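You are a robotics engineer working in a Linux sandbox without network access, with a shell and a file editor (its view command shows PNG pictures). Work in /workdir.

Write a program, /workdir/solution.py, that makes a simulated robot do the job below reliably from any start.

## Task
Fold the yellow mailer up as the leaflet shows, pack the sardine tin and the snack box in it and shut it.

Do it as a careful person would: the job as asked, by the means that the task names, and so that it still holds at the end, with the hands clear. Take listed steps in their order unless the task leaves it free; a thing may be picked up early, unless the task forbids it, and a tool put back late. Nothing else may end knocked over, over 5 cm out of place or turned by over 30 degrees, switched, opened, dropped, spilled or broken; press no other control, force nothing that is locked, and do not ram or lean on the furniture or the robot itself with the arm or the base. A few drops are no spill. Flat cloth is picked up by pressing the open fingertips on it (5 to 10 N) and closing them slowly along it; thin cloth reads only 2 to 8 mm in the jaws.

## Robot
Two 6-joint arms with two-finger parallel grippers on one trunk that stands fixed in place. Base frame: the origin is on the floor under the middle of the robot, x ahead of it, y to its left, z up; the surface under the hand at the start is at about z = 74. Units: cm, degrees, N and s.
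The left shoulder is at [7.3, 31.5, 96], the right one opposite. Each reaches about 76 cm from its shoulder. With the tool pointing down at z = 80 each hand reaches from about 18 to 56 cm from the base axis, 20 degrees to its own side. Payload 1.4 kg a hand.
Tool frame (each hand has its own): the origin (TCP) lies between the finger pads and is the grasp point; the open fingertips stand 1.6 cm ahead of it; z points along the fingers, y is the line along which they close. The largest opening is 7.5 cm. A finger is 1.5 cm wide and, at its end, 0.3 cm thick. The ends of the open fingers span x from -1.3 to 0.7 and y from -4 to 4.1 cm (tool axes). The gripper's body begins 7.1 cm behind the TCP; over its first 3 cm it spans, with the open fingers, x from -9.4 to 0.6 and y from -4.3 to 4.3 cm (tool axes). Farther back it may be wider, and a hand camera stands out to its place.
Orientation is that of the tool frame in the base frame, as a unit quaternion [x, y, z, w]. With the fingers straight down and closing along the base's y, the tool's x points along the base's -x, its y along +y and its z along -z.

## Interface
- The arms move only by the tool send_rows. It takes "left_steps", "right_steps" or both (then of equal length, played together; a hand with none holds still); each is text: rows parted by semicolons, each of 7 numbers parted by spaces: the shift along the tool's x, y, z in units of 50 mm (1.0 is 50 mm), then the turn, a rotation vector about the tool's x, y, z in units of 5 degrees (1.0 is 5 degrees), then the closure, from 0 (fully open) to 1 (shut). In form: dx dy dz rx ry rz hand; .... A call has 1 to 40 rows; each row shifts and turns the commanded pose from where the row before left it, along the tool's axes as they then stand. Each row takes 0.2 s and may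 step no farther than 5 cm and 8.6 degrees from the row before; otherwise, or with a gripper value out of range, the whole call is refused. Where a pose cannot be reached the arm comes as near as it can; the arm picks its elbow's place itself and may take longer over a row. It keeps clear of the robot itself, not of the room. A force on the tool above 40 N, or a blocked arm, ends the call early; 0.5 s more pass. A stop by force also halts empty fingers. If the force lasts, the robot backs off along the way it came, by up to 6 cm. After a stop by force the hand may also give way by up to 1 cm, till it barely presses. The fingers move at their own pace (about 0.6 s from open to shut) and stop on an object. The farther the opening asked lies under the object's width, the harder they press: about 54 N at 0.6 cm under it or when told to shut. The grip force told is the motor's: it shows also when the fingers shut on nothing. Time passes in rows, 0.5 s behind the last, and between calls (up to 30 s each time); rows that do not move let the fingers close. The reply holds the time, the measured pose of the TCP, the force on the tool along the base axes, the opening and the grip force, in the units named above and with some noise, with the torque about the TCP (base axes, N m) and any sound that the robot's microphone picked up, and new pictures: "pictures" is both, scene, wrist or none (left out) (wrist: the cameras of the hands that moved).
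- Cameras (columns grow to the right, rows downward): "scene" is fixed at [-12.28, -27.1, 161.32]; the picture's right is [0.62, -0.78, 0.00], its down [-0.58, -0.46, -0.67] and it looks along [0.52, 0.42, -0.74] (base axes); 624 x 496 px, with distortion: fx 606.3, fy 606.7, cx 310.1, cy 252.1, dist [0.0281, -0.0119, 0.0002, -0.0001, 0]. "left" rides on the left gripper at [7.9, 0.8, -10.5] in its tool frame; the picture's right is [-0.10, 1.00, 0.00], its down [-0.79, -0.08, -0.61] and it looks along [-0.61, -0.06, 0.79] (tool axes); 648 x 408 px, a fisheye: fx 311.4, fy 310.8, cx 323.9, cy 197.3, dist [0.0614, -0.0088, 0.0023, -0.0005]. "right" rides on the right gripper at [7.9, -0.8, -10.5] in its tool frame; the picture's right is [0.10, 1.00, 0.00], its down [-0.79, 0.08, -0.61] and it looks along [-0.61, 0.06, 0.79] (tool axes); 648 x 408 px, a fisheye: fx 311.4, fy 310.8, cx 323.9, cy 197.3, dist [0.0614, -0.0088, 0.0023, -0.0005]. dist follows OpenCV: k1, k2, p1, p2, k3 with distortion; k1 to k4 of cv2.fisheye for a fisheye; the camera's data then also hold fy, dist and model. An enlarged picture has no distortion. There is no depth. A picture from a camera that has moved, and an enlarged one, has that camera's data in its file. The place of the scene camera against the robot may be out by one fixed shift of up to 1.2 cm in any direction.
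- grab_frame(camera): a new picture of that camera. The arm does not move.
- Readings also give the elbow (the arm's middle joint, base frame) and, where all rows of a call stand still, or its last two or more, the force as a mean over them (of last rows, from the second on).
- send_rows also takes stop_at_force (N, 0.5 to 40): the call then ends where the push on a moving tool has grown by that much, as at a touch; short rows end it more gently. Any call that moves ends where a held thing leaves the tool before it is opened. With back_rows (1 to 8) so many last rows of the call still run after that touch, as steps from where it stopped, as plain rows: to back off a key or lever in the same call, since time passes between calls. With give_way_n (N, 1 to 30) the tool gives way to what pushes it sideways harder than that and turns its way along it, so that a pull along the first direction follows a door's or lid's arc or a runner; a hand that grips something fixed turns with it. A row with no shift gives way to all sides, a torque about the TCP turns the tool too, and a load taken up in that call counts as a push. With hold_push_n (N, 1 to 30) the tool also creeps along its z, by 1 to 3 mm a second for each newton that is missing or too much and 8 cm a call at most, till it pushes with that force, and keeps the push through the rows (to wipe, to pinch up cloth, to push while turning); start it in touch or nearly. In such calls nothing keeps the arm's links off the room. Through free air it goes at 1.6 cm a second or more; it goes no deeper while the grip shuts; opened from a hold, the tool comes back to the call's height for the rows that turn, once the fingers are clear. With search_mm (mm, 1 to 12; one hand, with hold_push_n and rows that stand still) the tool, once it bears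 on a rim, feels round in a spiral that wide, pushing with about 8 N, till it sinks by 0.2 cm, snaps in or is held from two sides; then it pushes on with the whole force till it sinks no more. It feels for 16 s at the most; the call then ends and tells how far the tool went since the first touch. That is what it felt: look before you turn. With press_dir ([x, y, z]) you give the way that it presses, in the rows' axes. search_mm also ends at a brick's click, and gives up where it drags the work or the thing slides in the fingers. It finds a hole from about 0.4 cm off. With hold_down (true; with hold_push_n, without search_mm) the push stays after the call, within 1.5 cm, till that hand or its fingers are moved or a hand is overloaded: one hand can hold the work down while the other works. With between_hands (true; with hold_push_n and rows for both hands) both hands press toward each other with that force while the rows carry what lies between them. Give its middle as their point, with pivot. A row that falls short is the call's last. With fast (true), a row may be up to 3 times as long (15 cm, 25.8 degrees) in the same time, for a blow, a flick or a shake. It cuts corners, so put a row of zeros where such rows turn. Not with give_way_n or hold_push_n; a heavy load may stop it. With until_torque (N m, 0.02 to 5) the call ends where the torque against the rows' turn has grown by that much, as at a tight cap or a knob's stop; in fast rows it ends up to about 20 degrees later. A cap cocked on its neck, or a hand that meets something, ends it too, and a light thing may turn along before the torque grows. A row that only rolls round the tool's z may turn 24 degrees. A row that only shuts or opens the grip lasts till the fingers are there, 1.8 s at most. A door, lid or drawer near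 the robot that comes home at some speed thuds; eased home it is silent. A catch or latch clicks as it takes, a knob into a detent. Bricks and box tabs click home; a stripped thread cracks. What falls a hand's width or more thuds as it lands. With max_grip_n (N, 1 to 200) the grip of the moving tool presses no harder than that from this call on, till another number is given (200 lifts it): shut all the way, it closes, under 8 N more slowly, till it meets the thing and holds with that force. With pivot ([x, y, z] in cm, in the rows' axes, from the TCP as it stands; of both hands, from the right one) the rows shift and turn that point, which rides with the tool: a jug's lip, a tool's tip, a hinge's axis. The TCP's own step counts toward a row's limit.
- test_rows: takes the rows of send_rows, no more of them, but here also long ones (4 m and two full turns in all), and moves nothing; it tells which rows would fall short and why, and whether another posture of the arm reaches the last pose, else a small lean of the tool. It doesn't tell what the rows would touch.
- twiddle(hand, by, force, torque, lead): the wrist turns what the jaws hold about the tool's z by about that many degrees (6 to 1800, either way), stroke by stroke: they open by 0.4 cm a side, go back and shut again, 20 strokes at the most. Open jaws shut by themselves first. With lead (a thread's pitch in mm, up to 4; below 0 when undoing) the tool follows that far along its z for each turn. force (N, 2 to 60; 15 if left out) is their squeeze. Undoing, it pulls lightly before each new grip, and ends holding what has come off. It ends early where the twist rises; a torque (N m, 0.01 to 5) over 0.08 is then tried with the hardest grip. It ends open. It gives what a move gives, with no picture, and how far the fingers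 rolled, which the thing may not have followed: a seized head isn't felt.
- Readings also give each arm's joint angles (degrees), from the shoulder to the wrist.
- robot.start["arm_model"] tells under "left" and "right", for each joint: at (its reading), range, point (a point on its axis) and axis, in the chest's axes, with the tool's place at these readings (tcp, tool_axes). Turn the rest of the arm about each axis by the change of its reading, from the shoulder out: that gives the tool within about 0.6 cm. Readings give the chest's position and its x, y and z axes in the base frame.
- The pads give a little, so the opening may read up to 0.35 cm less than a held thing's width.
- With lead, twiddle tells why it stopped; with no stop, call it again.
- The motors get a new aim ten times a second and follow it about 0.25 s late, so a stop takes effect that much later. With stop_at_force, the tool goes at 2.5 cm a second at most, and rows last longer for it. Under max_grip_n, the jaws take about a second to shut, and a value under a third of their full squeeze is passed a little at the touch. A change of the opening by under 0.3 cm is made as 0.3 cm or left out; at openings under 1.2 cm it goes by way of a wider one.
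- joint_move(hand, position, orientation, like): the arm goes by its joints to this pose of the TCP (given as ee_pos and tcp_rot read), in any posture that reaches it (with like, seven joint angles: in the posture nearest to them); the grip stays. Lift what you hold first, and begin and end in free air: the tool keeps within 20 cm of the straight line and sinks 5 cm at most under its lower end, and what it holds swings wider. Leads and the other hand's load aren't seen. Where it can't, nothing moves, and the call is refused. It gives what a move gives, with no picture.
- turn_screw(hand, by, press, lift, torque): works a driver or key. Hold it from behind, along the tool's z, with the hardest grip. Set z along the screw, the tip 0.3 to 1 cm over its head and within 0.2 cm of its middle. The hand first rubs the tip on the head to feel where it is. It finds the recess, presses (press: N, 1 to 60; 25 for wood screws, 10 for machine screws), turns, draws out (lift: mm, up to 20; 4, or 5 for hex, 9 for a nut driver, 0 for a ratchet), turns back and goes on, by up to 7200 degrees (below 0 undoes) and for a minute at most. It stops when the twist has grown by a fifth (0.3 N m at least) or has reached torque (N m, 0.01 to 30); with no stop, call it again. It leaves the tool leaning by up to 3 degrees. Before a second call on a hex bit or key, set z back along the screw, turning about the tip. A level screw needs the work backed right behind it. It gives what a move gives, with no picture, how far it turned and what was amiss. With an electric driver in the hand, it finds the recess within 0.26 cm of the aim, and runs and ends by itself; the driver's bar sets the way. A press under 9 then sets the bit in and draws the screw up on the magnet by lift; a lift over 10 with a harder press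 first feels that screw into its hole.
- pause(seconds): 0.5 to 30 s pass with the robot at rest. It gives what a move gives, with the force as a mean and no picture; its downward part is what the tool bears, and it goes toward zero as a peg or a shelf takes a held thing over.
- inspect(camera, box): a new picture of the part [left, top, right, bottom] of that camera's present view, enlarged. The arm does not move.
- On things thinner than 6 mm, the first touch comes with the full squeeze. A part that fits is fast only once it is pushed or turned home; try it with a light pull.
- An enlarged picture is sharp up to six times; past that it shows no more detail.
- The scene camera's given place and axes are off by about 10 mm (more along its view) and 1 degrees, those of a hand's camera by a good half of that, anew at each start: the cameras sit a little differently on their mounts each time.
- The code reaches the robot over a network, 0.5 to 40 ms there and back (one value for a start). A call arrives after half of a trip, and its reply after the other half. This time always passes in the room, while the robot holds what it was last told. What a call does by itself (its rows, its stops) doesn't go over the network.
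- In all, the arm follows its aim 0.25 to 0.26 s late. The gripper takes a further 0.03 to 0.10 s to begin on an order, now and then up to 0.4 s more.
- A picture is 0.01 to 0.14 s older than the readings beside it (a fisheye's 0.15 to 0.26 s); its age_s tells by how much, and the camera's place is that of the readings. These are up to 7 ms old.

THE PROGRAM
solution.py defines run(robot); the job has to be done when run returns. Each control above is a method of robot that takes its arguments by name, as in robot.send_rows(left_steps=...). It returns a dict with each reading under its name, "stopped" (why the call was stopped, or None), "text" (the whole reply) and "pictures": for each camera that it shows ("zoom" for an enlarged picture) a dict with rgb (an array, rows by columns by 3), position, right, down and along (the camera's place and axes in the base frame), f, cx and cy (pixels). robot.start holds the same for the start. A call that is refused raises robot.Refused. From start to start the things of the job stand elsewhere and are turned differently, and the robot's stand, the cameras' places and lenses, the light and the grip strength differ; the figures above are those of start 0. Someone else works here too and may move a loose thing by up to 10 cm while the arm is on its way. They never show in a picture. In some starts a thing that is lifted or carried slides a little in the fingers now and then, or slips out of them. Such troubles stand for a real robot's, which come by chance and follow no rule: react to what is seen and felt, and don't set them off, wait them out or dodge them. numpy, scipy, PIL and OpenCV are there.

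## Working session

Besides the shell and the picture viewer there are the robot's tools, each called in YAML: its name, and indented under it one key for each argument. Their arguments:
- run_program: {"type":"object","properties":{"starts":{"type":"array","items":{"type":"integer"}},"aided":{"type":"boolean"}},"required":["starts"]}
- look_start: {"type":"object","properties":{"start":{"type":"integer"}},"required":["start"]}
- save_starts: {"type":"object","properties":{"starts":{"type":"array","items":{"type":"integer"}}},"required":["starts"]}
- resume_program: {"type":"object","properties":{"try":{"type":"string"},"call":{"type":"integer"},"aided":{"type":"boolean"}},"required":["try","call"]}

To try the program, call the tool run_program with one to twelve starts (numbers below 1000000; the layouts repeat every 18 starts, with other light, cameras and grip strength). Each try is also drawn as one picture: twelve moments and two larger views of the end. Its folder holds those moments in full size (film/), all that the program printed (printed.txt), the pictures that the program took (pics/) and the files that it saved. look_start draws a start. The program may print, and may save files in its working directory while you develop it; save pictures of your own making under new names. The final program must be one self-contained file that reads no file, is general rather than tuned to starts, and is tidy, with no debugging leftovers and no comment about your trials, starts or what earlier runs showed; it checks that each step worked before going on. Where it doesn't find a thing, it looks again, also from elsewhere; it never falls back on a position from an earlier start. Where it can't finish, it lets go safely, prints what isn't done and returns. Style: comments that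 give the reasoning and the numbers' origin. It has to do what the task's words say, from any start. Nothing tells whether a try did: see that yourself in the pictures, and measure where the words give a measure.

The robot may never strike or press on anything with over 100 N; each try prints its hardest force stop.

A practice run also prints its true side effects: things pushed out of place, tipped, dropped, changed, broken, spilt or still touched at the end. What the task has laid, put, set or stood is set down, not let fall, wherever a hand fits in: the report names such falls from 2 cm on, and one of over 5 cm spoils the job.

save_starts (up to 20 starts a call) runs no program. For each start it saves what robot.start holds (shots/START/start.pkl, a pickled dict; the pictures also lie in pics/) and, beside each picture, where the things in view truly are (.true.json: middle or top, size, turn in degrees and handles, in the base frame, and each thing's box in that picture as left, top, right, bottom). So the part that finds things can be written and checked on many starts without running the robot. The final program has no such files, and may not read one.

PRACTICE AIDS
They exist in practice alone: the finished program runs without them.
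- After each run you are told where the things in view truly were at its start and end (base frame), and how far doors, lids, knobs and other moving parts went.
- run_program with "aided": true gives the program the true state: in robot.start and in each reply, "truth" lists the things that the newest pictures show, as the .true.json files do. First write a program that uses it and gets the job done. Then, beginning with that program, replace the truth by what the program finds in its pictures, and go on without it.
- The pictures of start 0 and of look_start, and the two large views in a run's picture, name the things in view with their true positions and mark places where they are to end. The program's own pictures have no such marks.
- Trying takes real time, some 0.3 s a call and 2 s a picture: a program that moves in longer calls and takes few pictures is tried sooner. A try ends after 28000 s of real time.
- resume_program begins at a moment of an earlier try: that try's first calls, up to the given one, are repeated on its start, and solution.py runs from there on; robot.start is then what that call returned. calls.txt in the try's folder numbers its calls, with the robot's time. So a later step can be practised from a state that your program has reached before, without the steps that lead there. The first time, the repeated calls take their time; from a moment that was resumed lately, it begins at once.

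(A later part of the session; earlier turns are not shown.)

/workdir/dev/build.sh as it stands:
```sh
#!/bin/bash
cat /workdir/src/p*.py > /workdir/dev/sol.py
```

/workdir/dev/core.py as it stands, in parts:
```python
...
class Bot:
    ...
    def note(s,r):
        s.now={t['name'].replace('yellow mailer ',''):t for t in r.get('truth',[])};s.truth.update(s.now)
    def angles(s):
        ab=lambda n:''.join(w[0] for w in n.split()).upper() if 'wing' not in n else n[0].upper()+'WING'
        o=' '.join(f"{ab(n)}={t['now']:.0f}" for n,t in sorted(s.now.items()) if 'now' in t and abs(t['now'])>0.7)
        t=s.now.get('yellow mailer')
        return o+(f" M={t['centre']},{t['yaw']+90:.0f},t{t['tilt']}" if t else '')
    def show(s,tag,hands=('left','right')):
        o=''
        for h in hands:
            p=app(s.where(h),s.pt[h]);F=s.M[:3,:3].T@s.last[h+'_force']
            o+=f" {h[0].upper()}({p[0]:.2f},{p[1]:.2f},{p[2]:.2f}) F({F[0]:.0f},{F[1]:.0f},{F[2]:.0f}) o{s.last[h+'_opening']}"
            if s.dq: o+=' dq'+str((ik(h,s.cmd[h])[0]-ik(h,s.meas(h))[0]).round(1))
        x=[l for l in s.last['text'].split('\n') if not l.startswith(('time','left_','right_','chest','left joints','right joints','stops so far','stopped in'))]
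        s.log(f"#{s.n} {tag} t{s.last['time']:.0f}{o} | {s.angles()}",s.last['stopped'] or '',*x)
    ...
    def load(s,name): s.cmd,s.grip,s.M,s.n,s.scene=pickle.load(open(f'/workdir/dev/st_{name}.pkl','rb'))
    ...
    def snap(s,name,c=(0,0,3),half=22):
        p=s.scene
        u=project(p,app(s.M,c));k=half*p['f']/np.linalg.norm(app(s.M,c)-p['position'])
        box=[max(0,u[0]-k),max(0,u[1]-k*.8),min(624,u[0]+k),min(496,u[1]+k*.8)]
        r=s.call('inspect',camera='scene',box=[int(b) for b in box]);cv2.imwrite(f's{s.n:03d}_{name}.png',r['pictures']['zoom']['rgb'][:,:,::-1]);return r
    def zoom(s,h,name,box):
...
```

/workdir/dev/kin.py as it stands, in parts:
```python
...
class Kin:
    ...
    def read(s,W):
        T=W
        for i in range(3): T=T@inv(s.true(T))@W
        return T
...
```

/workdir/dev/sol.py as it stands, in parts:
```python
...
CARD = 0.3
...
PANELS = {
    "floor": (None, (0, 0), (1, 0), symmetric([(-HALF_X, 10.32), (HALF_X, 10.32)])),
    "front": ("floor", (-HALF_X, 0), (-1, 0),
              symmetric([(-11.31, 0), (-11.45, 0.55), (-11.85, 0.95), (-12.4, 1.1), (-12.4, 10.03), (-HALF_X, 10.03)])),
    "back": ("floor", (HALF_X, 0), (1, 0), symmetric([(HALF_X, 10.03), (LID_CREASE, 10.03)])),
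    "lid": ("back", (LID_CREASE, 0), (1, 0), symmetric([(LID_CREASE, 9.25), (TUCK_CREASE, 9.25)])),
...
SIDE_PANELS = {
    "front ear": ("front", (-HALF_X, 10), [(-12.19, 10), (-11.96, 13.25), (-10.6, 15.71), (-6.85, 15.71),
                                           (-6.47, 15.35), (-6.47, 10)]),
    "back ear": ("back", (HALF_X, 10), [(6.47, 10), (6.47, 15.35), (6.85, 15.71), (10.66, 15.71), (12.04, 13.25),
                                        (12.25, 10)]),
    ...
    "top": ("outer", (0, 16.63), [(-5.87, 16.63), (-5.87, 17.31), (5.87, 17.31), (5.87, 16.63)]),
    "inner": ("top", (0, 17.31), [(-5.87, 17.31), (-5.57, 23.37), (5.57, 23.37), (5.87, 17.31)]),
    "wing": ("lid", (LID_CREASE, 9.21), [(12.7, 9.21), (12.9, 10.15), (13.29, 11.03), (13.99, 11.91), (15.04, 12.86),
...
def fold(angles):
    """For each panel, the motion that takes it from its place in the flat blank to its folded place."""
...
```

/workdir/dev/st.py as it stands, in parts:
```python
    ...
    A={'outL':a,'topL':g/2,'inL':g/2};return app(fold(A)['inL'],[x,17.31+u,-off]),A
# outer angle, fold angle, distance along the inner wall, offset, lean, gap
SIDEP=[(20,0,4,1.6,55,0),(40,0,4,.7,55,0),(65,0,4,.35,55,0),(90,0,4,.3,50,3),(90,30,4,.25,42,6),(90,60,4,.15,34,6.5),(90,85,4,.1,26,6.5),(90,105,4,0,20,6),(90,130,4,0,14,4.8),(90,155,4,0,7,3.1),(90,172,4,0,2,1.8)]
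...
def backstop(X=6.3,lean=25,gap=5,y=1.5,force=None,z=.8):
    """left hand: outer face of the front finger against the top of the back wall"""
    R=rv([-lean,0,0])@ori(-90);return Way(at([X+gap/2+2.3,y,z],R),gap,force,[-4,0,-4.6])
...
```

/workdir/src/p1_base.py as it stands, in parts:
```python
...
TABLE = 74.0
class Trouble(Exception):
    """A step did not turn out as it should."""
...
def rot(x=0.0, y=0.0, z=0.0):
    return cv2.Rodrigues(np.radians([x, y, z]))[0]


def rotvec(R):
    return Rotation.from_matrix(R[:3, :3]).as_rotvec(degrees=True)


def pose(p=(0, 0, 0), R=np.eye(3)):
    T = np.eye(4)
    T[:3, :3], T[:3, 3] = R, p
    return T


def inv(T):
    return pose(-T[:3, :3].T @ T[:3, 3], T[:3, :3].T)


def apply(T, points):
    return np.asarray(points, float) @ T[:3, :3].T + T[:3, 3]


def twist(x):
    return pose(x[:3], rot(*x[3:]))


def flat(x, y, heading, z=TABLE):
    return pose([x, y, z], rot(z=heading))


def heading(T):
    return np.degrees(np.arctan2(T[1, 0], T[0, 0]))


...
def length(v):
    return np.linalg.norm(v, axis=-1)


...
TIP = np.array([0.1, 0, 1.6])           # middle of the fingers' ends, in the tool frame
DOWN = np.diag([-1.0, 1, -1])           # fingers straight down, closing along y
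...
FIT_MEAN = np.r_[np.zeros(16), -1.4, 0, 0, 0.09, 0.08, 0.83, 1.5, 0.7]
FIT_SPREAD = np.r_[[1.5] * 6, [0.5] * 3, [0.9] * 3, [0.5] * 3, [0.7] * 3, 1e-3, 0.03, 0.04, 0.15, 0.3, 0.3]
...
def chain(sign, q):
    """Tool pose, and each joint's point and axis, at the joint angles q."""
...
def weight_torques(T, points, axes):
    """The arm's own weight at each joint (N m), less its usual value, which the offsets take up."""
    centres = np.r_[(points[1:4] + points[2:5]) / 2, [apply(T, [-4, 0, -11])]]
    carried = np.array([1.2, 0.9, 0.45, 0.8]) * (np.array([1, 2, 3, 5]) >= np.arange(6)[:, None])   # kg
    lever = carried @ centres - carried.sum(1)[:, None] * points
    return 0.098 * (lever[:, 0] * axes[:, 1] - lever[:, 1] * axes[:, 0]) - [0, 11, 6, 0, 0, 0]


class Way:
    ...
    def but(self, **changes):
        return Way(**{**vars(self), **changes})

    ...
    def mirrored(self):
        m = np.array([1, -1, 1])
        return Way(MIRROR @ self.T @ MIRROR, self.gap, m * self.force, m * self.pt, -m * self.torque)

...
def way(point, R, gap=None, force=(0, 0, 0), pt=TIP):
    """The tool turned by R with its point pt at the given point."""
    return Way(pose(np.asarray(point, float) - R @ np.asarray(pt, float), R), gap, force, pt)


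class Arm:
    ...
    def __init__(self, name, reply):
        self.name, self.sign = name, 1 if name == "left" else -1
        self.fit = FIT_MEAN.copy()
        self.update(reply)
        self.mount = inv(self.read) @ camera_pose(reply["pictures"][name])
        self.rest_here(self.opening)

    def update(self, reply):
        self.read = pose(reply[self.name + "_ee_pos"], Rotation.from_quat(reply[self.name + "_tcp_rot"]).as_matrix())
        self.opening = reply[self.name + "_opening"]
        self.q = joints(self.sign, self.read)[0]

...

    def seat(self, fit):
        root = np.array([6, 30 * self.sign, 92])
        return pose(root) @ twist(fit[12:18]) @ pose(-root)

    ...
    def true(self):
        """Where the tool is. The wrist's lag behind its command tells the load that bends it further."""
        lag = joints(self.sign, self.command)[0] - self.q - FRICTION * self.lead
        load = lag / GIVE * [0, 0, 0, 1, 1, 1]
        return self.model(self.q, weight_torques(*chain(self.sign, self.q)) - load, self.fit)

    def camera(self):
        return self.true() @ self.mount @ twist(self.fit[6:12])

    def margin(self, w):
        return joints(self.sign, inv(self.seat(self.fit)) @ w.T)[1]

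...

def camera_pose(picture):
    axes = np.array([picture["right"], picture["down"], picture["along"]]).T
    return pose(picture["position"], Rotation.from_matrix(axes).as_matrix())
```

View /tmp/v.png

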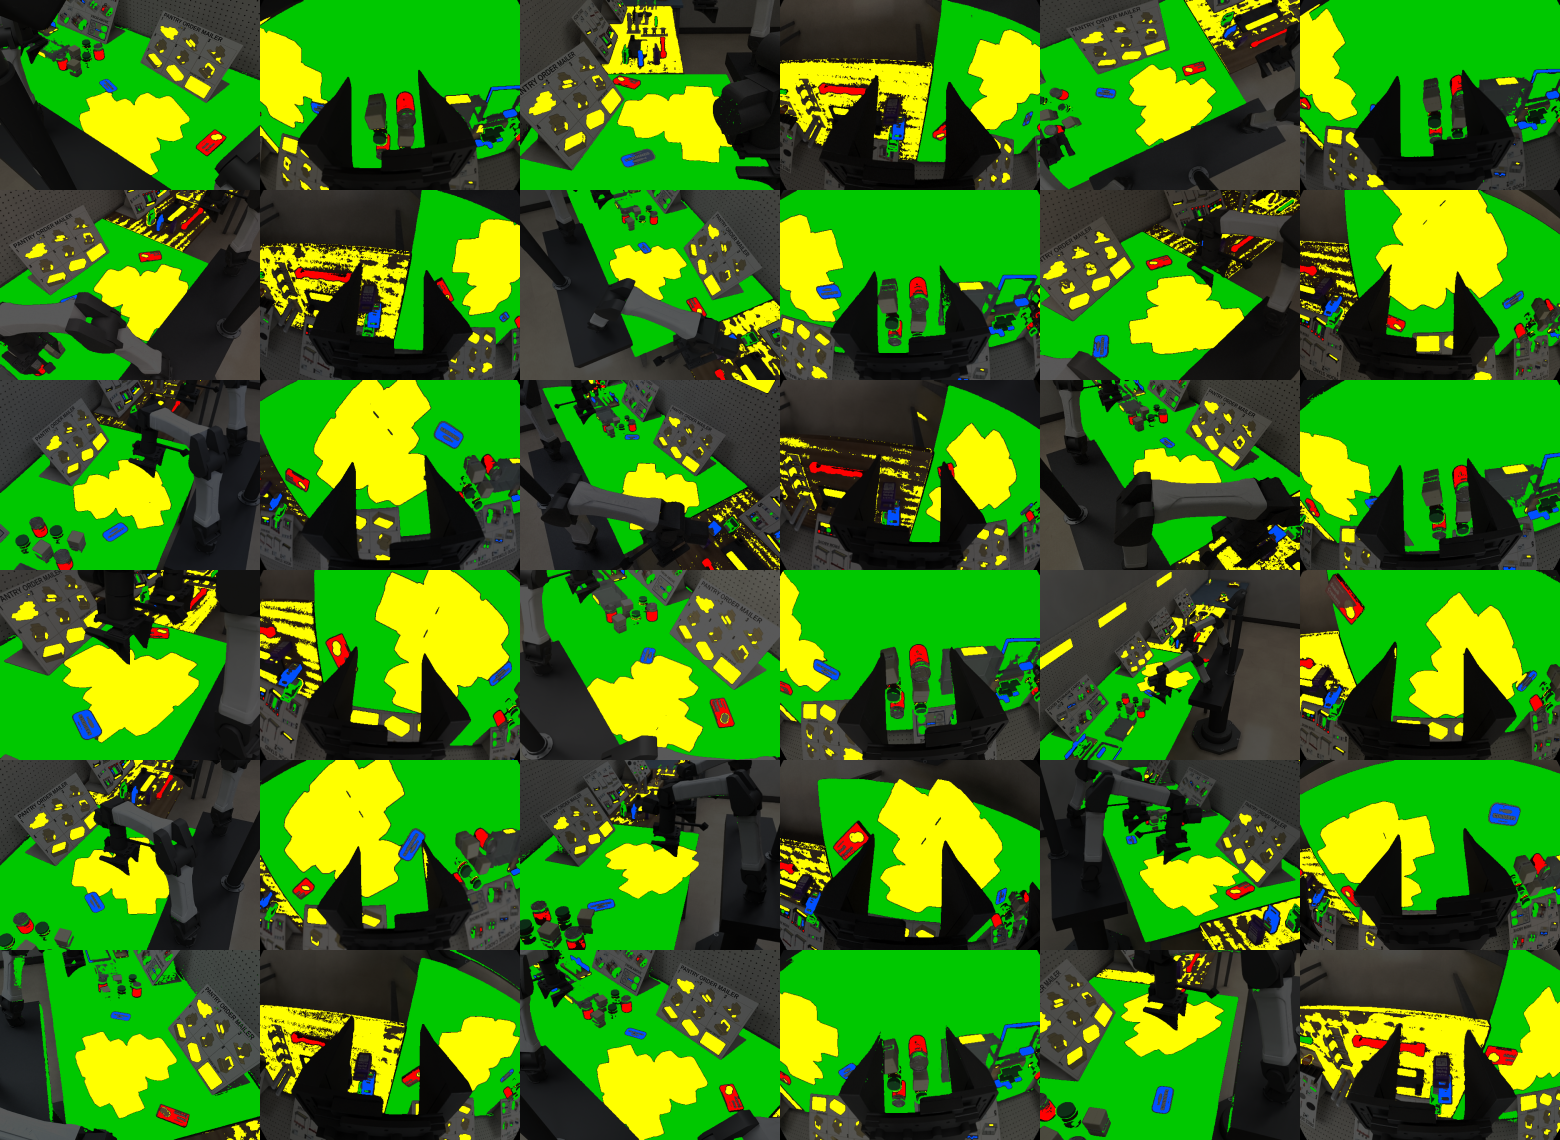

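```bash
cd /workdir/src; python3 - <<'E'
s=open('p2_box.py').read()
s=s.replace('''[(-5.87, 17.31), (-5.57, 23.37), (5.57, 23.37), (5.87, 17.31)]),''','''[(-5.87, 17.31), (-5.57, 23.37), (-4.55, 23.37), (-4.4, 23.75), (-2.1, 23.75),
                                  (-1.95, 23.37), (1.95, 23.37), (2.1, 23.75), (4.4, 23.75), (4.55, 23.37),
                                  (5.57, 23.37), (5.87, 17.31)]),''')
open('p2_box.py','w').write(s)
E
cat > p3_vision.py <<'E'


# ---------------------------------------------------------------- seeing

def camera_pose(picture):
    axes = np.array([picture["right"], picture["down"], picture["along"]]).T
    return pose(picture["position"], Rotation.from_matrix(axes).as_matrix())


# The bench as a map: x and y of its cells, 1 cm each.
MAP_X, MAP_Y = np.arange(-10.0, 96), np.arange(-75.0, 76)


class View:
    """A picture, the pose of its camera, and which of its pixels have which thing's colour."""

    def __init__(self, picture, camera):
        self.lens, self.camera = picture, camera
        self.rgb = cv2.GaussianBlur(picture["rgb"].astype(np.float32), (0, 0), 0.7)
        hue, saturation, value = np.moveaxis(cv2.cvtColor(self.rgb, cv2.COLOR_RGB2HSV), -1, 0)
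        self.yellow = (hue > 33) & (hue < 68) & (saturation > 0.55) & (value > 40)
        self.green = (hue > 80) & (hue < 175) & (saturation > 0.1) & (saturation < 0.6) & (value > 45)
        self.blue = (hue > 195) & (hue < 240) & (saturation > 0.4) & (value > 50)
        self.red = ((hue < 16) | (hue > 345)) & (saturation > 0.55) & (value > 60)
        self.dark = (value < 85) & ~(self.yellow | self.green)          # a hand, mostly

    def project(self, points, camera=None):
        x, y, z = np.moveaxis(apply(inv(self.camera if camera is None else camera), points), -1, 0)
        k, r = self.lens.get("dist", np.zeros(5)), np.hypot(x, y) + 1e-9
        if self.lens.get("model") == "fisheye":
            t = np.arctan2(r, z)
            scale = t * np.polyval([k[3], k[2], k[1], k[0], 1], t * t) / r
        else:
            z = np.maximum(z, 0.7 * r)          # what lies far outside stays outside
            scale = np.polyval([k[1], k[0], 1], (r / z) ** 2) / z
        f = self.lens["f"]
        return np.stack([f * x * scale + self.lens["cx"], self.lens.get("fy", f) * y * scale + self.lens["cy"]], -1)

    def at(self, layer, points):
        """The layer's values where the points show; 0 outside the picture."""
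        u = self.project(points)
        return map_coordinates(layer.astype(np.float32), [u[..., 1], u[..., 0]], order=1)

    def from_above(self, layer, z=TABLE, xs=MAP_X, ys=MAP_Y):
        return self.at(layer, np.stack([*np.meshgrid(xs, ys, indexing="ij"), np.full((len(xs), len(ys)), z)], -1))


def footprint(frame, xs=MAP_X, ys=MAP_Y):
    """The cells that the flat blank covers."""
    return panel_at(apply(inv(frame), np.stack([*np.meshgrid(xs, ys, indexing="ij"), np.zeros((len(xs), len(ys)))], -1))) >= 0


def draw_panels():
    """The flat blank at 20 pixels a cm, each panel drawn with its number."""
    image = np.full((1400, 1400), -1, np.int16)
    for number, (*_, outline) in enumerate(PANELS.values()):
        cv2.fillPoly(image, [np.round(np.array(outline)[:, ::-1] * 20 + 700).astype(np.int32)], number)
    return image


def panel_at(points):
    i = np.clip(np.round(points[..., :2] * 20 + 700), 0, 1399).astype(int)
    return PANEL_IMAGE[i[..., 0], i[..., 1]]


def edge_samples():
    """Points every 0.6 cm along all panels' edges: panel's number, point, direction, outward direction."""
    found = []
    for number, (*_, outline) in enumerate(PANELS.values()):
        corners = np.c_[outline, np.zeros(len(outline))]
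        sense = np.sign(np.cross(corners, np.roll(corners, -1, 0))[:, 2].sum())
        for a, b in zip(corners, np.roll(corners, -1, 0)):
            along = (b - a) / length(b - a)
            for t in np.linspace(0, 1, int(length(b - a) / 0.6) + 2)[1:-1]:
                found.append((number, a + t * (b - a), along, sense * np.cross(along, [0, 0, 1])))
    return [np.array(column) for column in zip(*found)]


PANEL_IMAGE = draw_panels()
EDGE_PANEL, EDGE_POINT, EDGE_ALONG, EDGE_OUT = edge_samples()


def find_blank(views, near=None):
    """The flat blank's frame to 1 cm and 2 degrees: its shape is to be yellow, a band round it not."""
    seen = np.clip(sum(v.from_above(1.0 * v.yellow - v.green, TABLE + CARD) for v in views), -1, 1).astype(np.float32)
    cells, best = np.arange(-34.0, 35), (-np.inf,)
    for angle in np.arange(-180, 180, 4) if near is None else heading(near) + np.arange(-30, 31, 3):
        inside = footprint(flat(0, 0, angle), cells, cells).astype(np.float32)
        score = cv2.filter2D(seen, -1, 2 * inside - cv2.dilate(inside, np.ones((7, 7))), borderType=cv2.BORDER_CONSTANT)
        i, j = np.unravel_index(score.argmax(), score.shape)
        best = max(best, (score[i, j] / inside.sum(), MAP_X[i], MAP_Y[j], angle))
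    return flat(*best[1:]) if best[0] > 0.4 else None


def panel_frames(angles):
    placed = fold(angles)
    return np.array([placed[name] for name in PANELS])


def outline(frames, eye):
    """The edge samples that stand against the background as seen from the eye (mailer's frame)."""
    F = frames[EDGE_PANEL]
    along, out = (np.einsum("nij,nj->ni", F[:, :3, :3], v) for v in (EDGE_ALONG, EDGE_OUT))
    ray = np.einsum("nij,nj->ni", F[:, :3, :3], EDGE_POINT) + F[:, :3, 3] - eye
    facing = (ray * F[:, :3, 2]).sum(1) / length(ray)
    flat_points = EDGE_POINT + np.outer(facing < 0, [0, 0, CARD])        # on the face that is seen
    ray += F[:, :3, 2] * flat_points[:, 2:]
    side = np.cross(ray, along)
    side *= (np.sign((side * out).sum(1)) / length(side))[:, None]
    free = np.abs(facing) > 0.2
    for number, frame in enumerate(frames):
        start = apply(inv(frame), eye)
        for offset in (0.35, 0.8):
            d = (ray + offset * side) @ frame[:3, :3]
            t = (CARD / 2 - start[2]) / (d[:, 2] + 1e-9)
            free &= (t < 0) | (panel_at(start + t[:, None] * d) != number)
    return EDGE_PANEL[free], flat_points[free], side[free]


def find_edges(view, pixels, normals, reach):
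    """Where, within reach along each normal, the card's yellow ends against something that is no hand."""
    s = np.arange(-reach - 4, reach + 4.01, 0.5)
    line = pixels[:, None] + s[None, :, None] * normals[:, None]
    R, G, B = (map_coordinates(view.rgb[..., c], [line[..., 1], line[..., 0]], order=1, cval=np.nan) for c in range(3))
    yellow = np.minimum(R, G) - B
    inner, outer = np.s_[:, :-16], np.s_[:, 16:]
    drop = np.nan_to_num(yellow[:, 6:-10] - yellow[:, 10:-6]) * (yellow[inner] > 35) * (yellow[outer] < 0.35 * yellow[inner])
    drop *= (G[outer] > 0.45 * G[inner]) | (G[outer] > 1.15 * R[outer])
    k, i = np.clip(drop.argmax(1), 1, drop.shape[1] - 2), np.arange(len(pixels))
    a, b, c = drop[i, k - 1], drop[i, k], drop[i, k + 1]
    found = (b > 14) & (a > 0) & (c > 0) & (b >= a) & (b >= c)
    return pixels + (s[8:-8][k] + 0.25 * (a - c) / np.where(found, a - 2 * b + c - 1e-6, 1))[:, None] * normals, found


def fit_outline(view, frame, angles, spread, loose, reaches):
    """Moves the mailer's frame and its loose creases till its outline lies on the picture's edges.

    spread (x, y, z, three turns) and loose {crease: degrees} tell how far off these may be.
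    Gives the frame, the angles, how many edge points fit, and how exactly each unknown is known."""
    x, spread = np.zeros(6 + len(loose)), np.r_[spread, list(loose.values())]

    def model(x):
        return frame @ twist(x[:6]), {**angles, **{name: angles[name] + d for name, d in zip(loose, x[6:])}}

    def show(x, panels, points, shift=0):
        moved, turned = model(x)
        F = panel_frames(turned)[panels]
        return view.project(apply(moved, np.einsum("nij,nj->ni", F[:, :3, :3], points) + F[:, :3, 3] + shift))

    for reach in reaches:
        moved, turned = model(x)
        panels, points, sides = outline(panel_frames(turned), apply(inv(moved), view.camera[:3, 3]))
        pixels = show(x, panels, points)
        normals = show(x, panels, points, 0.05 * sides) - pixels
        normals /= length(normals)[:, None]
        edges, found = find_edges(view, pixels, normals, reach)
        panels, points, edges, normals = panels[found], points[found], edges[found], normals[found]
        soft = max(0.5, reach / 6)
        for _ in range(4):          # Gauss-Newton; points far off count less
            pixels = show(x, panels, points)
            miss = ((edges - pixels) * normals).sum(1)
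            J = np.array([((show(x + 0.01 * e, panels, points) - pixels) * normals).sum(1) / 0.01 for e in np.eye(len(x))]).T
            weight = 1 / (1 + (miss / soft) ** 2) / (3 * soft) ** 2         # neighbouring points err together
            H = J.T @ (J * weight[:, None]) + np.diag(spread ** -2.0)
            x = x + np.linalg.solve(H, J.T @ (weight * miss) - x / spread ** 2)
    return *model(x), int((np.abs(miss) < 1.5).sum()), np.sqrt(np.diag(np.linalg.inv(H)))


def find_fingertips(views, mount, opening):
    """Each open finger's end in the tool frame and in the picture. Of all the pictures only the fingers stay dark."""
    bright, tips = np.percentile([v.rgb[..., 1] for v in views], 75, axis=0).astype(np.float32), []
    for sign in (1, -1):
        point = np.array([0.65, sign * (opening / 2 + 0.1), 1.55])
        u, v = np.round(views[0].project(point, mount)).astype(int)
        patch = cv2.resize(bright[v - 32:v + 40, u - 34:u + 34], None, fx=6, fy=6)
        blobs = cv2.connectedComponents((patch < (np.percentile(patch[-40:], 15) + np.median(patch[:60])) / 2).astype(np.uint8))[1]
        if blobs[-1].any():
            finger = blobs == np.bincount(blobs[-1][blobs[-1] > 0]).argmax()
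            row = np.flatnonzero(finger.any(1))[0]
            column = np.nonzero(finger[row:row + 12])[1].mean()
            tips.append((point, np.array([u - 34 + (column + 0.5) / 6 - 0.5, v - 32 + row / 6 - 0.5])))
    return tips


def calibrate(sightings, frames):
    """Fits both arms to what their cameras saw of the blank, and gives the blank's frames more exactly.

    sightings: {arm: [(readings, view, the blank's frame as its camera saw it, index into frames)]}"""
    arms = list(sightings)
    tips = {arm: find_fingertips([s[1] for s in sightings[arm]], arm.mount, 7.5) for arm in arms}
    weights = {arm: [weight_torques(*chain(arm.sign, s[0])) for s in sightings[arm]] for arm in arms}

    def blanks(x):
        return [frame @ flat(*d, 0) for frame, d in zip(frames, x[24 * len(arms):].reshape(-1, 3))]

    def misses(x):
        out, where = [0.1 * x[24 * len(arms):]], blanks(x)
        for arm, fit in zip(arms, x[:24 * len(arms)].reshape(-1, 24)):
            mount = arm.mount @ twist(fit[6:12])
            for (q, view, seen, index), torques in zip(sightings[arm], weights[arm]):
                D = inv(arm.model(q, torques, fit)) @ where[index] @ inv(seen) @ inv(mount)
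                out += [D[:3, 3] / 0.06, np.degrees(cv2.Rodrigues(D[:3, :3])[0].ravel()) / 0.15]
            out += [(fit - FIT_MEAN) / FIT_SPREAD] + [(view.project(p, mount) - pixel) / 0.5 for p, pixel in tips[arm]]
        return np.concatenate(out)

    best = least_squares(misses, np.concatenate([arm.fit for arm in arms] + [np.zeros(3 * len(frames))]),
                         loss="soft_l1", f_scale=3, max_nfev=10)
    for arm, fit in zip(arms, best.x[:24 * len(arms)].reshape(-1, 24)):
        arm.refit(fit)
    return blanks(best.x), best.fun
E
python3 - <<'E'
s=open('/workdir/src/p1_base.py').read()
s=s[:s.index('\n\ndef camera_pose')]
s=s.replace('''    def seat(self, fit):''','''    def refit(self, fit):
        self.fit = fit
        self.aim = self.aim.but(T=self.model(self.aim_q, weight_torques(*chain(self.sign, self.aim_q)), fit))

    def seat(self, fit):''')
open('/workdir/src/p1_base.py','w').write(s)
E
cat > p5_job.py <<'E'


# ---------------------------------------------------------------- the job

# Views of the blank that tell most about the arms: the tool's lean away from the shoulder, its
# lean to the outside, its roll, and the distance from the TCP to the blank.
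FIRST_VIEWS = [(-10, 0, 0, 17), (-10, -20, -50, 15), (-25, 30, 50, 15), (-25, 0, 100, 15)]
SECOND_VIEWS = [(-10, -20, -100, 15), (-25, 0, -100, 15), (-10, 30, -50, 15), (-30, 50, 60, 20), (-40, 30, 100, 15),
                (-10, 0, 100, 15)]


class Job(Rig):

    def __init__(self, robot):
        super().__init__(robot)
        self.box = None             # the mailer's frame
        self.views, self.frames, self.sightings = [], [], {arm: [] for arm in self.arms}

    def go(self, arm, ways, **options):
        return self.both({arm: ways}, **options)

    def both(self, plan, **options):
        """As move, with ways in the mailer's frame, written for the left hand and mirrored for the right."""
        return self.move({arm: [self.placed(arm, w) for w in (ways if isinstance(ways, list) else [ways])]
                          for arm, ways in plan.items()}, **options)

    def placed(self, arm, w):
        return (w if arm.sign > 0 else w.mirrored()).moved(self.box)

    def other(self, arm):
        return self.right if arm is self.left else self.left

    def look(self, arm):
        self.move({arm: arm.aim}, still=2)          # the picture is a quarter of a second old
        view = View(self.call("grab_frame", camera=arm.name)["pictures"][arm.name], arm.camera())
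        self.views.append(view)
        return view

    def look_from_scene(self):
        picture = self.call("grab_frame", camera="scene")["pictures"]["scene"]
        return View(picture, camera_pose(picture))

    def rest(self, arm):
        """High and to its own side, out of the other arm's way."""
        return way([31, 40 * arm.sign, TABLE + 22], rot(z=-30 * arm.sign) @ DOWN, 7.5)

    def viewpoint(self, arm, target, lean, aside, roll, distance):
        toward = np.degrees(np.arctan2(target[1] - 30 * arm.sign, target[0] - 6))
        R = rot(z=toward) @ rot(y=lean) @ rot(-aside * arm.sign) @ rot(z=roll * arm.sign) @ DOWN
        return way(target, R, 7.5, pt=[-4, 0, distance])

    def search(self):
        views = [View(p, camera_pose(p)) for p in self.robot.start["pictures"].values()]
        self.move({arm: self.rest(arm) for arm in self.arms})
        views.append(self.look_from_scene())
        self.box = find_blank(views)
        if self.box is None:
            raise Trouble("the mailer is not to be seen")

    def survey(self, viewpoints):
        """Both cameras look at the flat blank from several sides, to learn where the hands truly are."""
        self.frames.append(self.box)
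        for arm in self.arms:
            for viewpoint in viewpoints:
                targets = [self.box[:3, 3] * (1 - t) + t * np.array([38, 5 * arm.sign, TABLE]) for t in (0, 0.4, 0.8)]
                ways = [w for w in (self.viewpoint(arm, p + [2, 0, 0], *viewpoint) for p in targets) if arm.margin(w) > 6]
                if not ways:
                    continue
                self.move({arm: ways[0].but(pt=TIP)}, step=4, turn=8)
                view = self.look(arm)
                frame = find_blank([view], self.box)
                if frame is None:
                    continue
                frame, _, count, _ = fit_outline(view, frame, {}, [3, 3, 3, 6, 6, 6], {}, (24, 12, 6, 3))
                if count < 60:
                    continue
                self.sightings[arm].append((arm.q, view, inv(view.camera) @ frame, len(self.frames) - 1))
            self.move({arm: self.rest(arm)}, step=4, turn=8)
        self.frames, self.misses = calibrate(self.sightings, self.frames)
        self.box = self.frames[-1]

    def drag(self, goal):
        """The open fingertips press on the floor panel and slide the flat blank to the goal."""
        arm = self.left if self.box[1, 3] > -6 else self.right
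        touch = way([0, 0, CARD], rot(z=-90) @ DOWN, 7.5)
        self.go(arm, touch.moved(pose([0, 0, 9])), step=4, turn=8)
        self.go(arm, touch.moved(pose([0, 0, 1])))
        self.go(arm, touch.but(force=[0, 0, -8]), step=0.3, still=2)
        self.box = goal
        self.go(arm, touch.but(force=[0, 0, -8]), step=1, turn=2, still=2)
        self.go(arm, touch, still=1)
        self.go(arm, touch.moved(pose([0, 0, 9])))
E
cat > ../dev/h.py <<'E'
"""harness: logging, truth, save/resume"""
import sol,pickle,sys,time,os
from sol import *
np.set_printoptions(suppress=True,precision=2,linewidth=220)
AB={'front wall':'FW','back wall':'BW','lid':'L','tuck flap':'T'}
for s_ in('left','right'):
    for n_,k_ in(('front ear','FE'),('back ear','BE'),('outer wall','O'),('wall top','P'),('inner wall','I'),('lid wing','W')): AB[f'{s_} {n_}']=s_[0]+k_
class Dev(Job):
    quiet=False
    def __init__(s,robot,load=None):
        s.f=open('log.txt','w');s.n=0;s.truth={};s.now={};s.note(robot.start);s.start=int(os.getcwd().split('start')[-1])
        if load:
            s.robot,s.reply=robot,robot.start
            vars(s).update(pickle.load(open(f'/workdir/runs/{load[0]:03d}_start{s.start}/{load[1]}.state','rb')));s.note(robot.start)
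            for a in s.arms: a.update(robot.start)
        else: super().__init__(robot)
    def save(s,name):
        for v in s.views: pass
        pickle.dump({k:v for k,v in vars(s).items() if k not in('robot','reply','f','start')},open(f'{name}.state','wb'));s.log('SAVED',name,s.n)
    def log(s,*a): print(*a,file=s.f,flush=True)
    def note(s,r):
        if 'truth' in r: s.now={t['name'].replace('yellow mailer ',''):t for t in r['truth']};s.truth.update(s.now)
    def call(s,control,**k):
        r=super().call(control,**k);s.n+=1;s.note(r)
        x=[l for l in r['text'].split('\n') if l and not l.startswith(('time','left_','right_','chest','left joints','right joints','stops so far','stopped in','picture','left:','right:','scene:','zoom:'))]
        s.extra=getattr(s,'extra',[])+([r['stopped']] if r.get('stopped') else [])+[l[:150] for l in x];return r
    def truebox(s):
        t=s.truth['yellow mailer'];return flat(*t['centre'][:2],t['yaw']+90)
    def angles(s):
        o=' '.join(f"{AB.get(n,n)}{t['now']:.0f}" for n,t in sorted(s.now.items()) if 'now' in t and abs(t['now'])>1.5 and not(n[0] in'lr' and n!='lid' and abs(t['now']-90)<2.6))
        t=s.now.get('yellow mailer')
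        if t and s.box is not None:
            D=inv(s.box)@s.truebox();o+=f" dM({D[0,3]:.1f},{D[1,3]:.1f},{heading(D):.0f})"+(f"t{t['tilt']}" if t['tilt'] else '')
        for n in('sardine tin','snack box'):
            if n in s.now:
                c=np.array(s.now[n]['centre']);k='_'+n
                if length(c-getattr(s,k,c*0))>1: o+=f" {n[:3]}{c.round(1).tolist()},{s.now[n]['yaw']:.0f}";setattr(s,k,c)
        return o
    def move(s,plan,**k):
        try: return super().move(plan,**k)
        finally:
            f=sys._getframe(1)
            while f.f_code.co_name in('go','both','move','settle','jaws','reach'): f=f.f_back
            if f.f_code.co_name!='look': s.show(f'{f.f_code.co_name}:{f.f_lineno}',plan)
    def show(s,tag,arms=()):
        o='';B=s.box if s.box is not None else np.eye(4)
        for a in arms:
            p=apply(inv(B)@a.true(),a.aim.pt);e=p-apply(inv(B),a.aim.point);F=B[:3,:3].T@s.reply[a.name+'_force']
            o+=f" {a.name[0].upper()}({p[0]:.1f},{p[1]:.1f},{p[2]:.1f})"+(f"e({e[0]:.1f},{e[1]:.1f},{e[2]:.1f})" if length(e)>.35 else '')+(f"F({F[0]:.0f},{F[1]:.0f},{F[2]:.0f})" if length(F)>5 else '')+f" o{a.opening}"
        s.log(f"#{s.n} {tag} t{s.reply['time']:.0f}{o} | {s.angles()}",*s.extra);s.extra=[]
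    def look(s,arm):
        v=super().look(arm);pickle.dump((v.lens,v.camera,s.box,s.truth,arm.q),open(f'v{s.n:03d}_{arm.name[0]}.pkl','wb'));return v
    def snap(s,name,c=(0,0,3),half=25):
        v=s.look_from_scene();p=apply(s.box,c);u=v.project(p);k=half*v.lens['f']/length(p-v.camera[:3,3])
        r=s.call('inspect',camera='scene',box=[int(b) for b in(max(0,u[0]-k),max(0,u[1]-k*.8),min(624,u[0]+k),min(496,u[1]+k*.8))]);cv2.imwrite(f's{s.n:03d}_{name}.png',r['pictures']['zoom']['rgb'][:,:,::-1])
    def cam(s,arm,name):
        v=s.look(arm);cv2.imwrite(f's{s.n:03d}_{name}.png',v.lens['rgb'][:,:,::-1]);return v
E
../dev/build.sh; cd ../dev; cat > /tmp/t.py <<'E'
import sys;sys.path.insert(0,'/workdir/dev')
from sol import *
import pickle,time,glob
np.set_printoptions(suppress=True,precision=2,linewidth=220)
P=np.load('/workdir/dev/true_pose.npy')
for n in range(18):
    s=pickle.load(open(f'/workdir/shots/{n}/start.pkl','rb'));t=time.time();M=find_blank([View(p,camera_pose(p)) for p in s['pictures'].values()])
    print(n,None if M is None else (np.r_[M[:2,3],heading(M)]-[*P[n,:2],np.degrees(P[n,2])]).round(1),end='; ')
print(time.time()-t)
D=pickle.load(open('/workdir/runs/012_start15/fit.pkl','rb'));M=np.load('/workdir/runs/012_start15/M.npy')
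for f in sorted(glob.glob('/workdir/runs/012_start15/s*_l.pkl'))[:12]:
    p,T,_=pickle.load(open(f,'rb'));v=View(p,camera_pose(p));t=time.time();F=find_blank([v],M)
    if F is None: print('none');continue
    F,_,c,sd=fit_outline(v,F,{},[3,3,3,6,6,6],{},(24,12,6,3));C=inv(F)@v.camera
    d=min(D,key=lambda d:np.abs(d[1]-T).sum());E=inv(inv(M)@d[3])@C;print(c,d[4],sd,E[:3,3],rotvec(E),round(time.time()-t,2))
E
python3 /tmp/t.py
```

```text
0 [0.8 0.2 2.8]; 1 [-1.8  1.6  2.4]; 2 [-1.4  0.4  1.4]; 3 [-0.6  4.1 -3.2]; 4 [-2.2  0.4  1.5]; 5 [ 0.7 -0.  -3.3]; 6 [-0.9 -1.2 -0. ]; 7 [ 1.2 -1.  -0. ]; 8 [2.8 0.2 2. ]; 9 [ 0.9  1.7 -0.1]; 10 [0.2 0.1 2.3]; 11 [-0.5  0.7  1.7]; 12 [ 1.3 -2.7  0.7]; 13 [-2.   1.3  0.7]; 14 [ 0.7 -0.5  3.1]; 15 [-1.2  0.8 -0.8]; 16 [ 1.1 -0.2  2. ]; 17 [-0.3  0.6  0.6]; 0.18228816986083984
132 134 [0.03 0.12 0.13 0.4  0.2  0.15] [-0.02 -0.05  0.1 ] [ 0.02  0.09 -0.02] 0.07
118 119 [0.05 0.06 0.04 0.22 0.13 0.08] [-0.09 -0.01  0.05] [ 0.04  0.09 -0.01] 0.07
114 117 [0.03 0.03 0.04 0.15 0.21 0.09] [-0.1   0.    0.09] [0.02 0.14 0.06] 0.07
171 174 [0.02 0.03 0.04 0.14 0.11 0.07] [-0.06  0.04  0.08] [0.1  0.07 0.02] 0.07
156 162 [0.02 0.04 0.03 0.11 0.14 0.09] [-0.   -0.01  0.08] [ 0.04  0.04 -0.05] 0.07
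163 167 [0.02 0.05 0.02 0.12 0.12 0.08] [-0.01  0.03  0.05] [0.1  0.06 0.  ] 0.07
124 129 [0.02 0.03 0.05 0.12 0.2  0.07] [-0.06  0.    0.03] [0.04 0.08 0.06] 0.07
100 109 [0.02 0.05 0.08 0.19 0.6  0.12] [-0.12 -0.1   0.07] [-0.19  0.23  0.01] 0.07
186 191 [0.02 0.03 0.05 0.17 0.11 0.08] [-0.09  0.01  0.04] [-0.    0.11 -0.01] 0.07
152 153 [0.03 0.03 0.06 0.16 0.13 0.07] [-0.05  0.02  0.05] [ 0.07  0.09 -0.  ] 0.07
43 125 [0.28 0.66 0.24 0.86 0.49 1.51] [ 4.36  0.3  -4.38] [-0.65  0.14 -3.42] 0.07
73 142 [0.35 0.17 0.11 0.31 0.16 0.55] [-1.01 -1.88 -2.05] [-1.66  3.21 -2.08] 0.07
```

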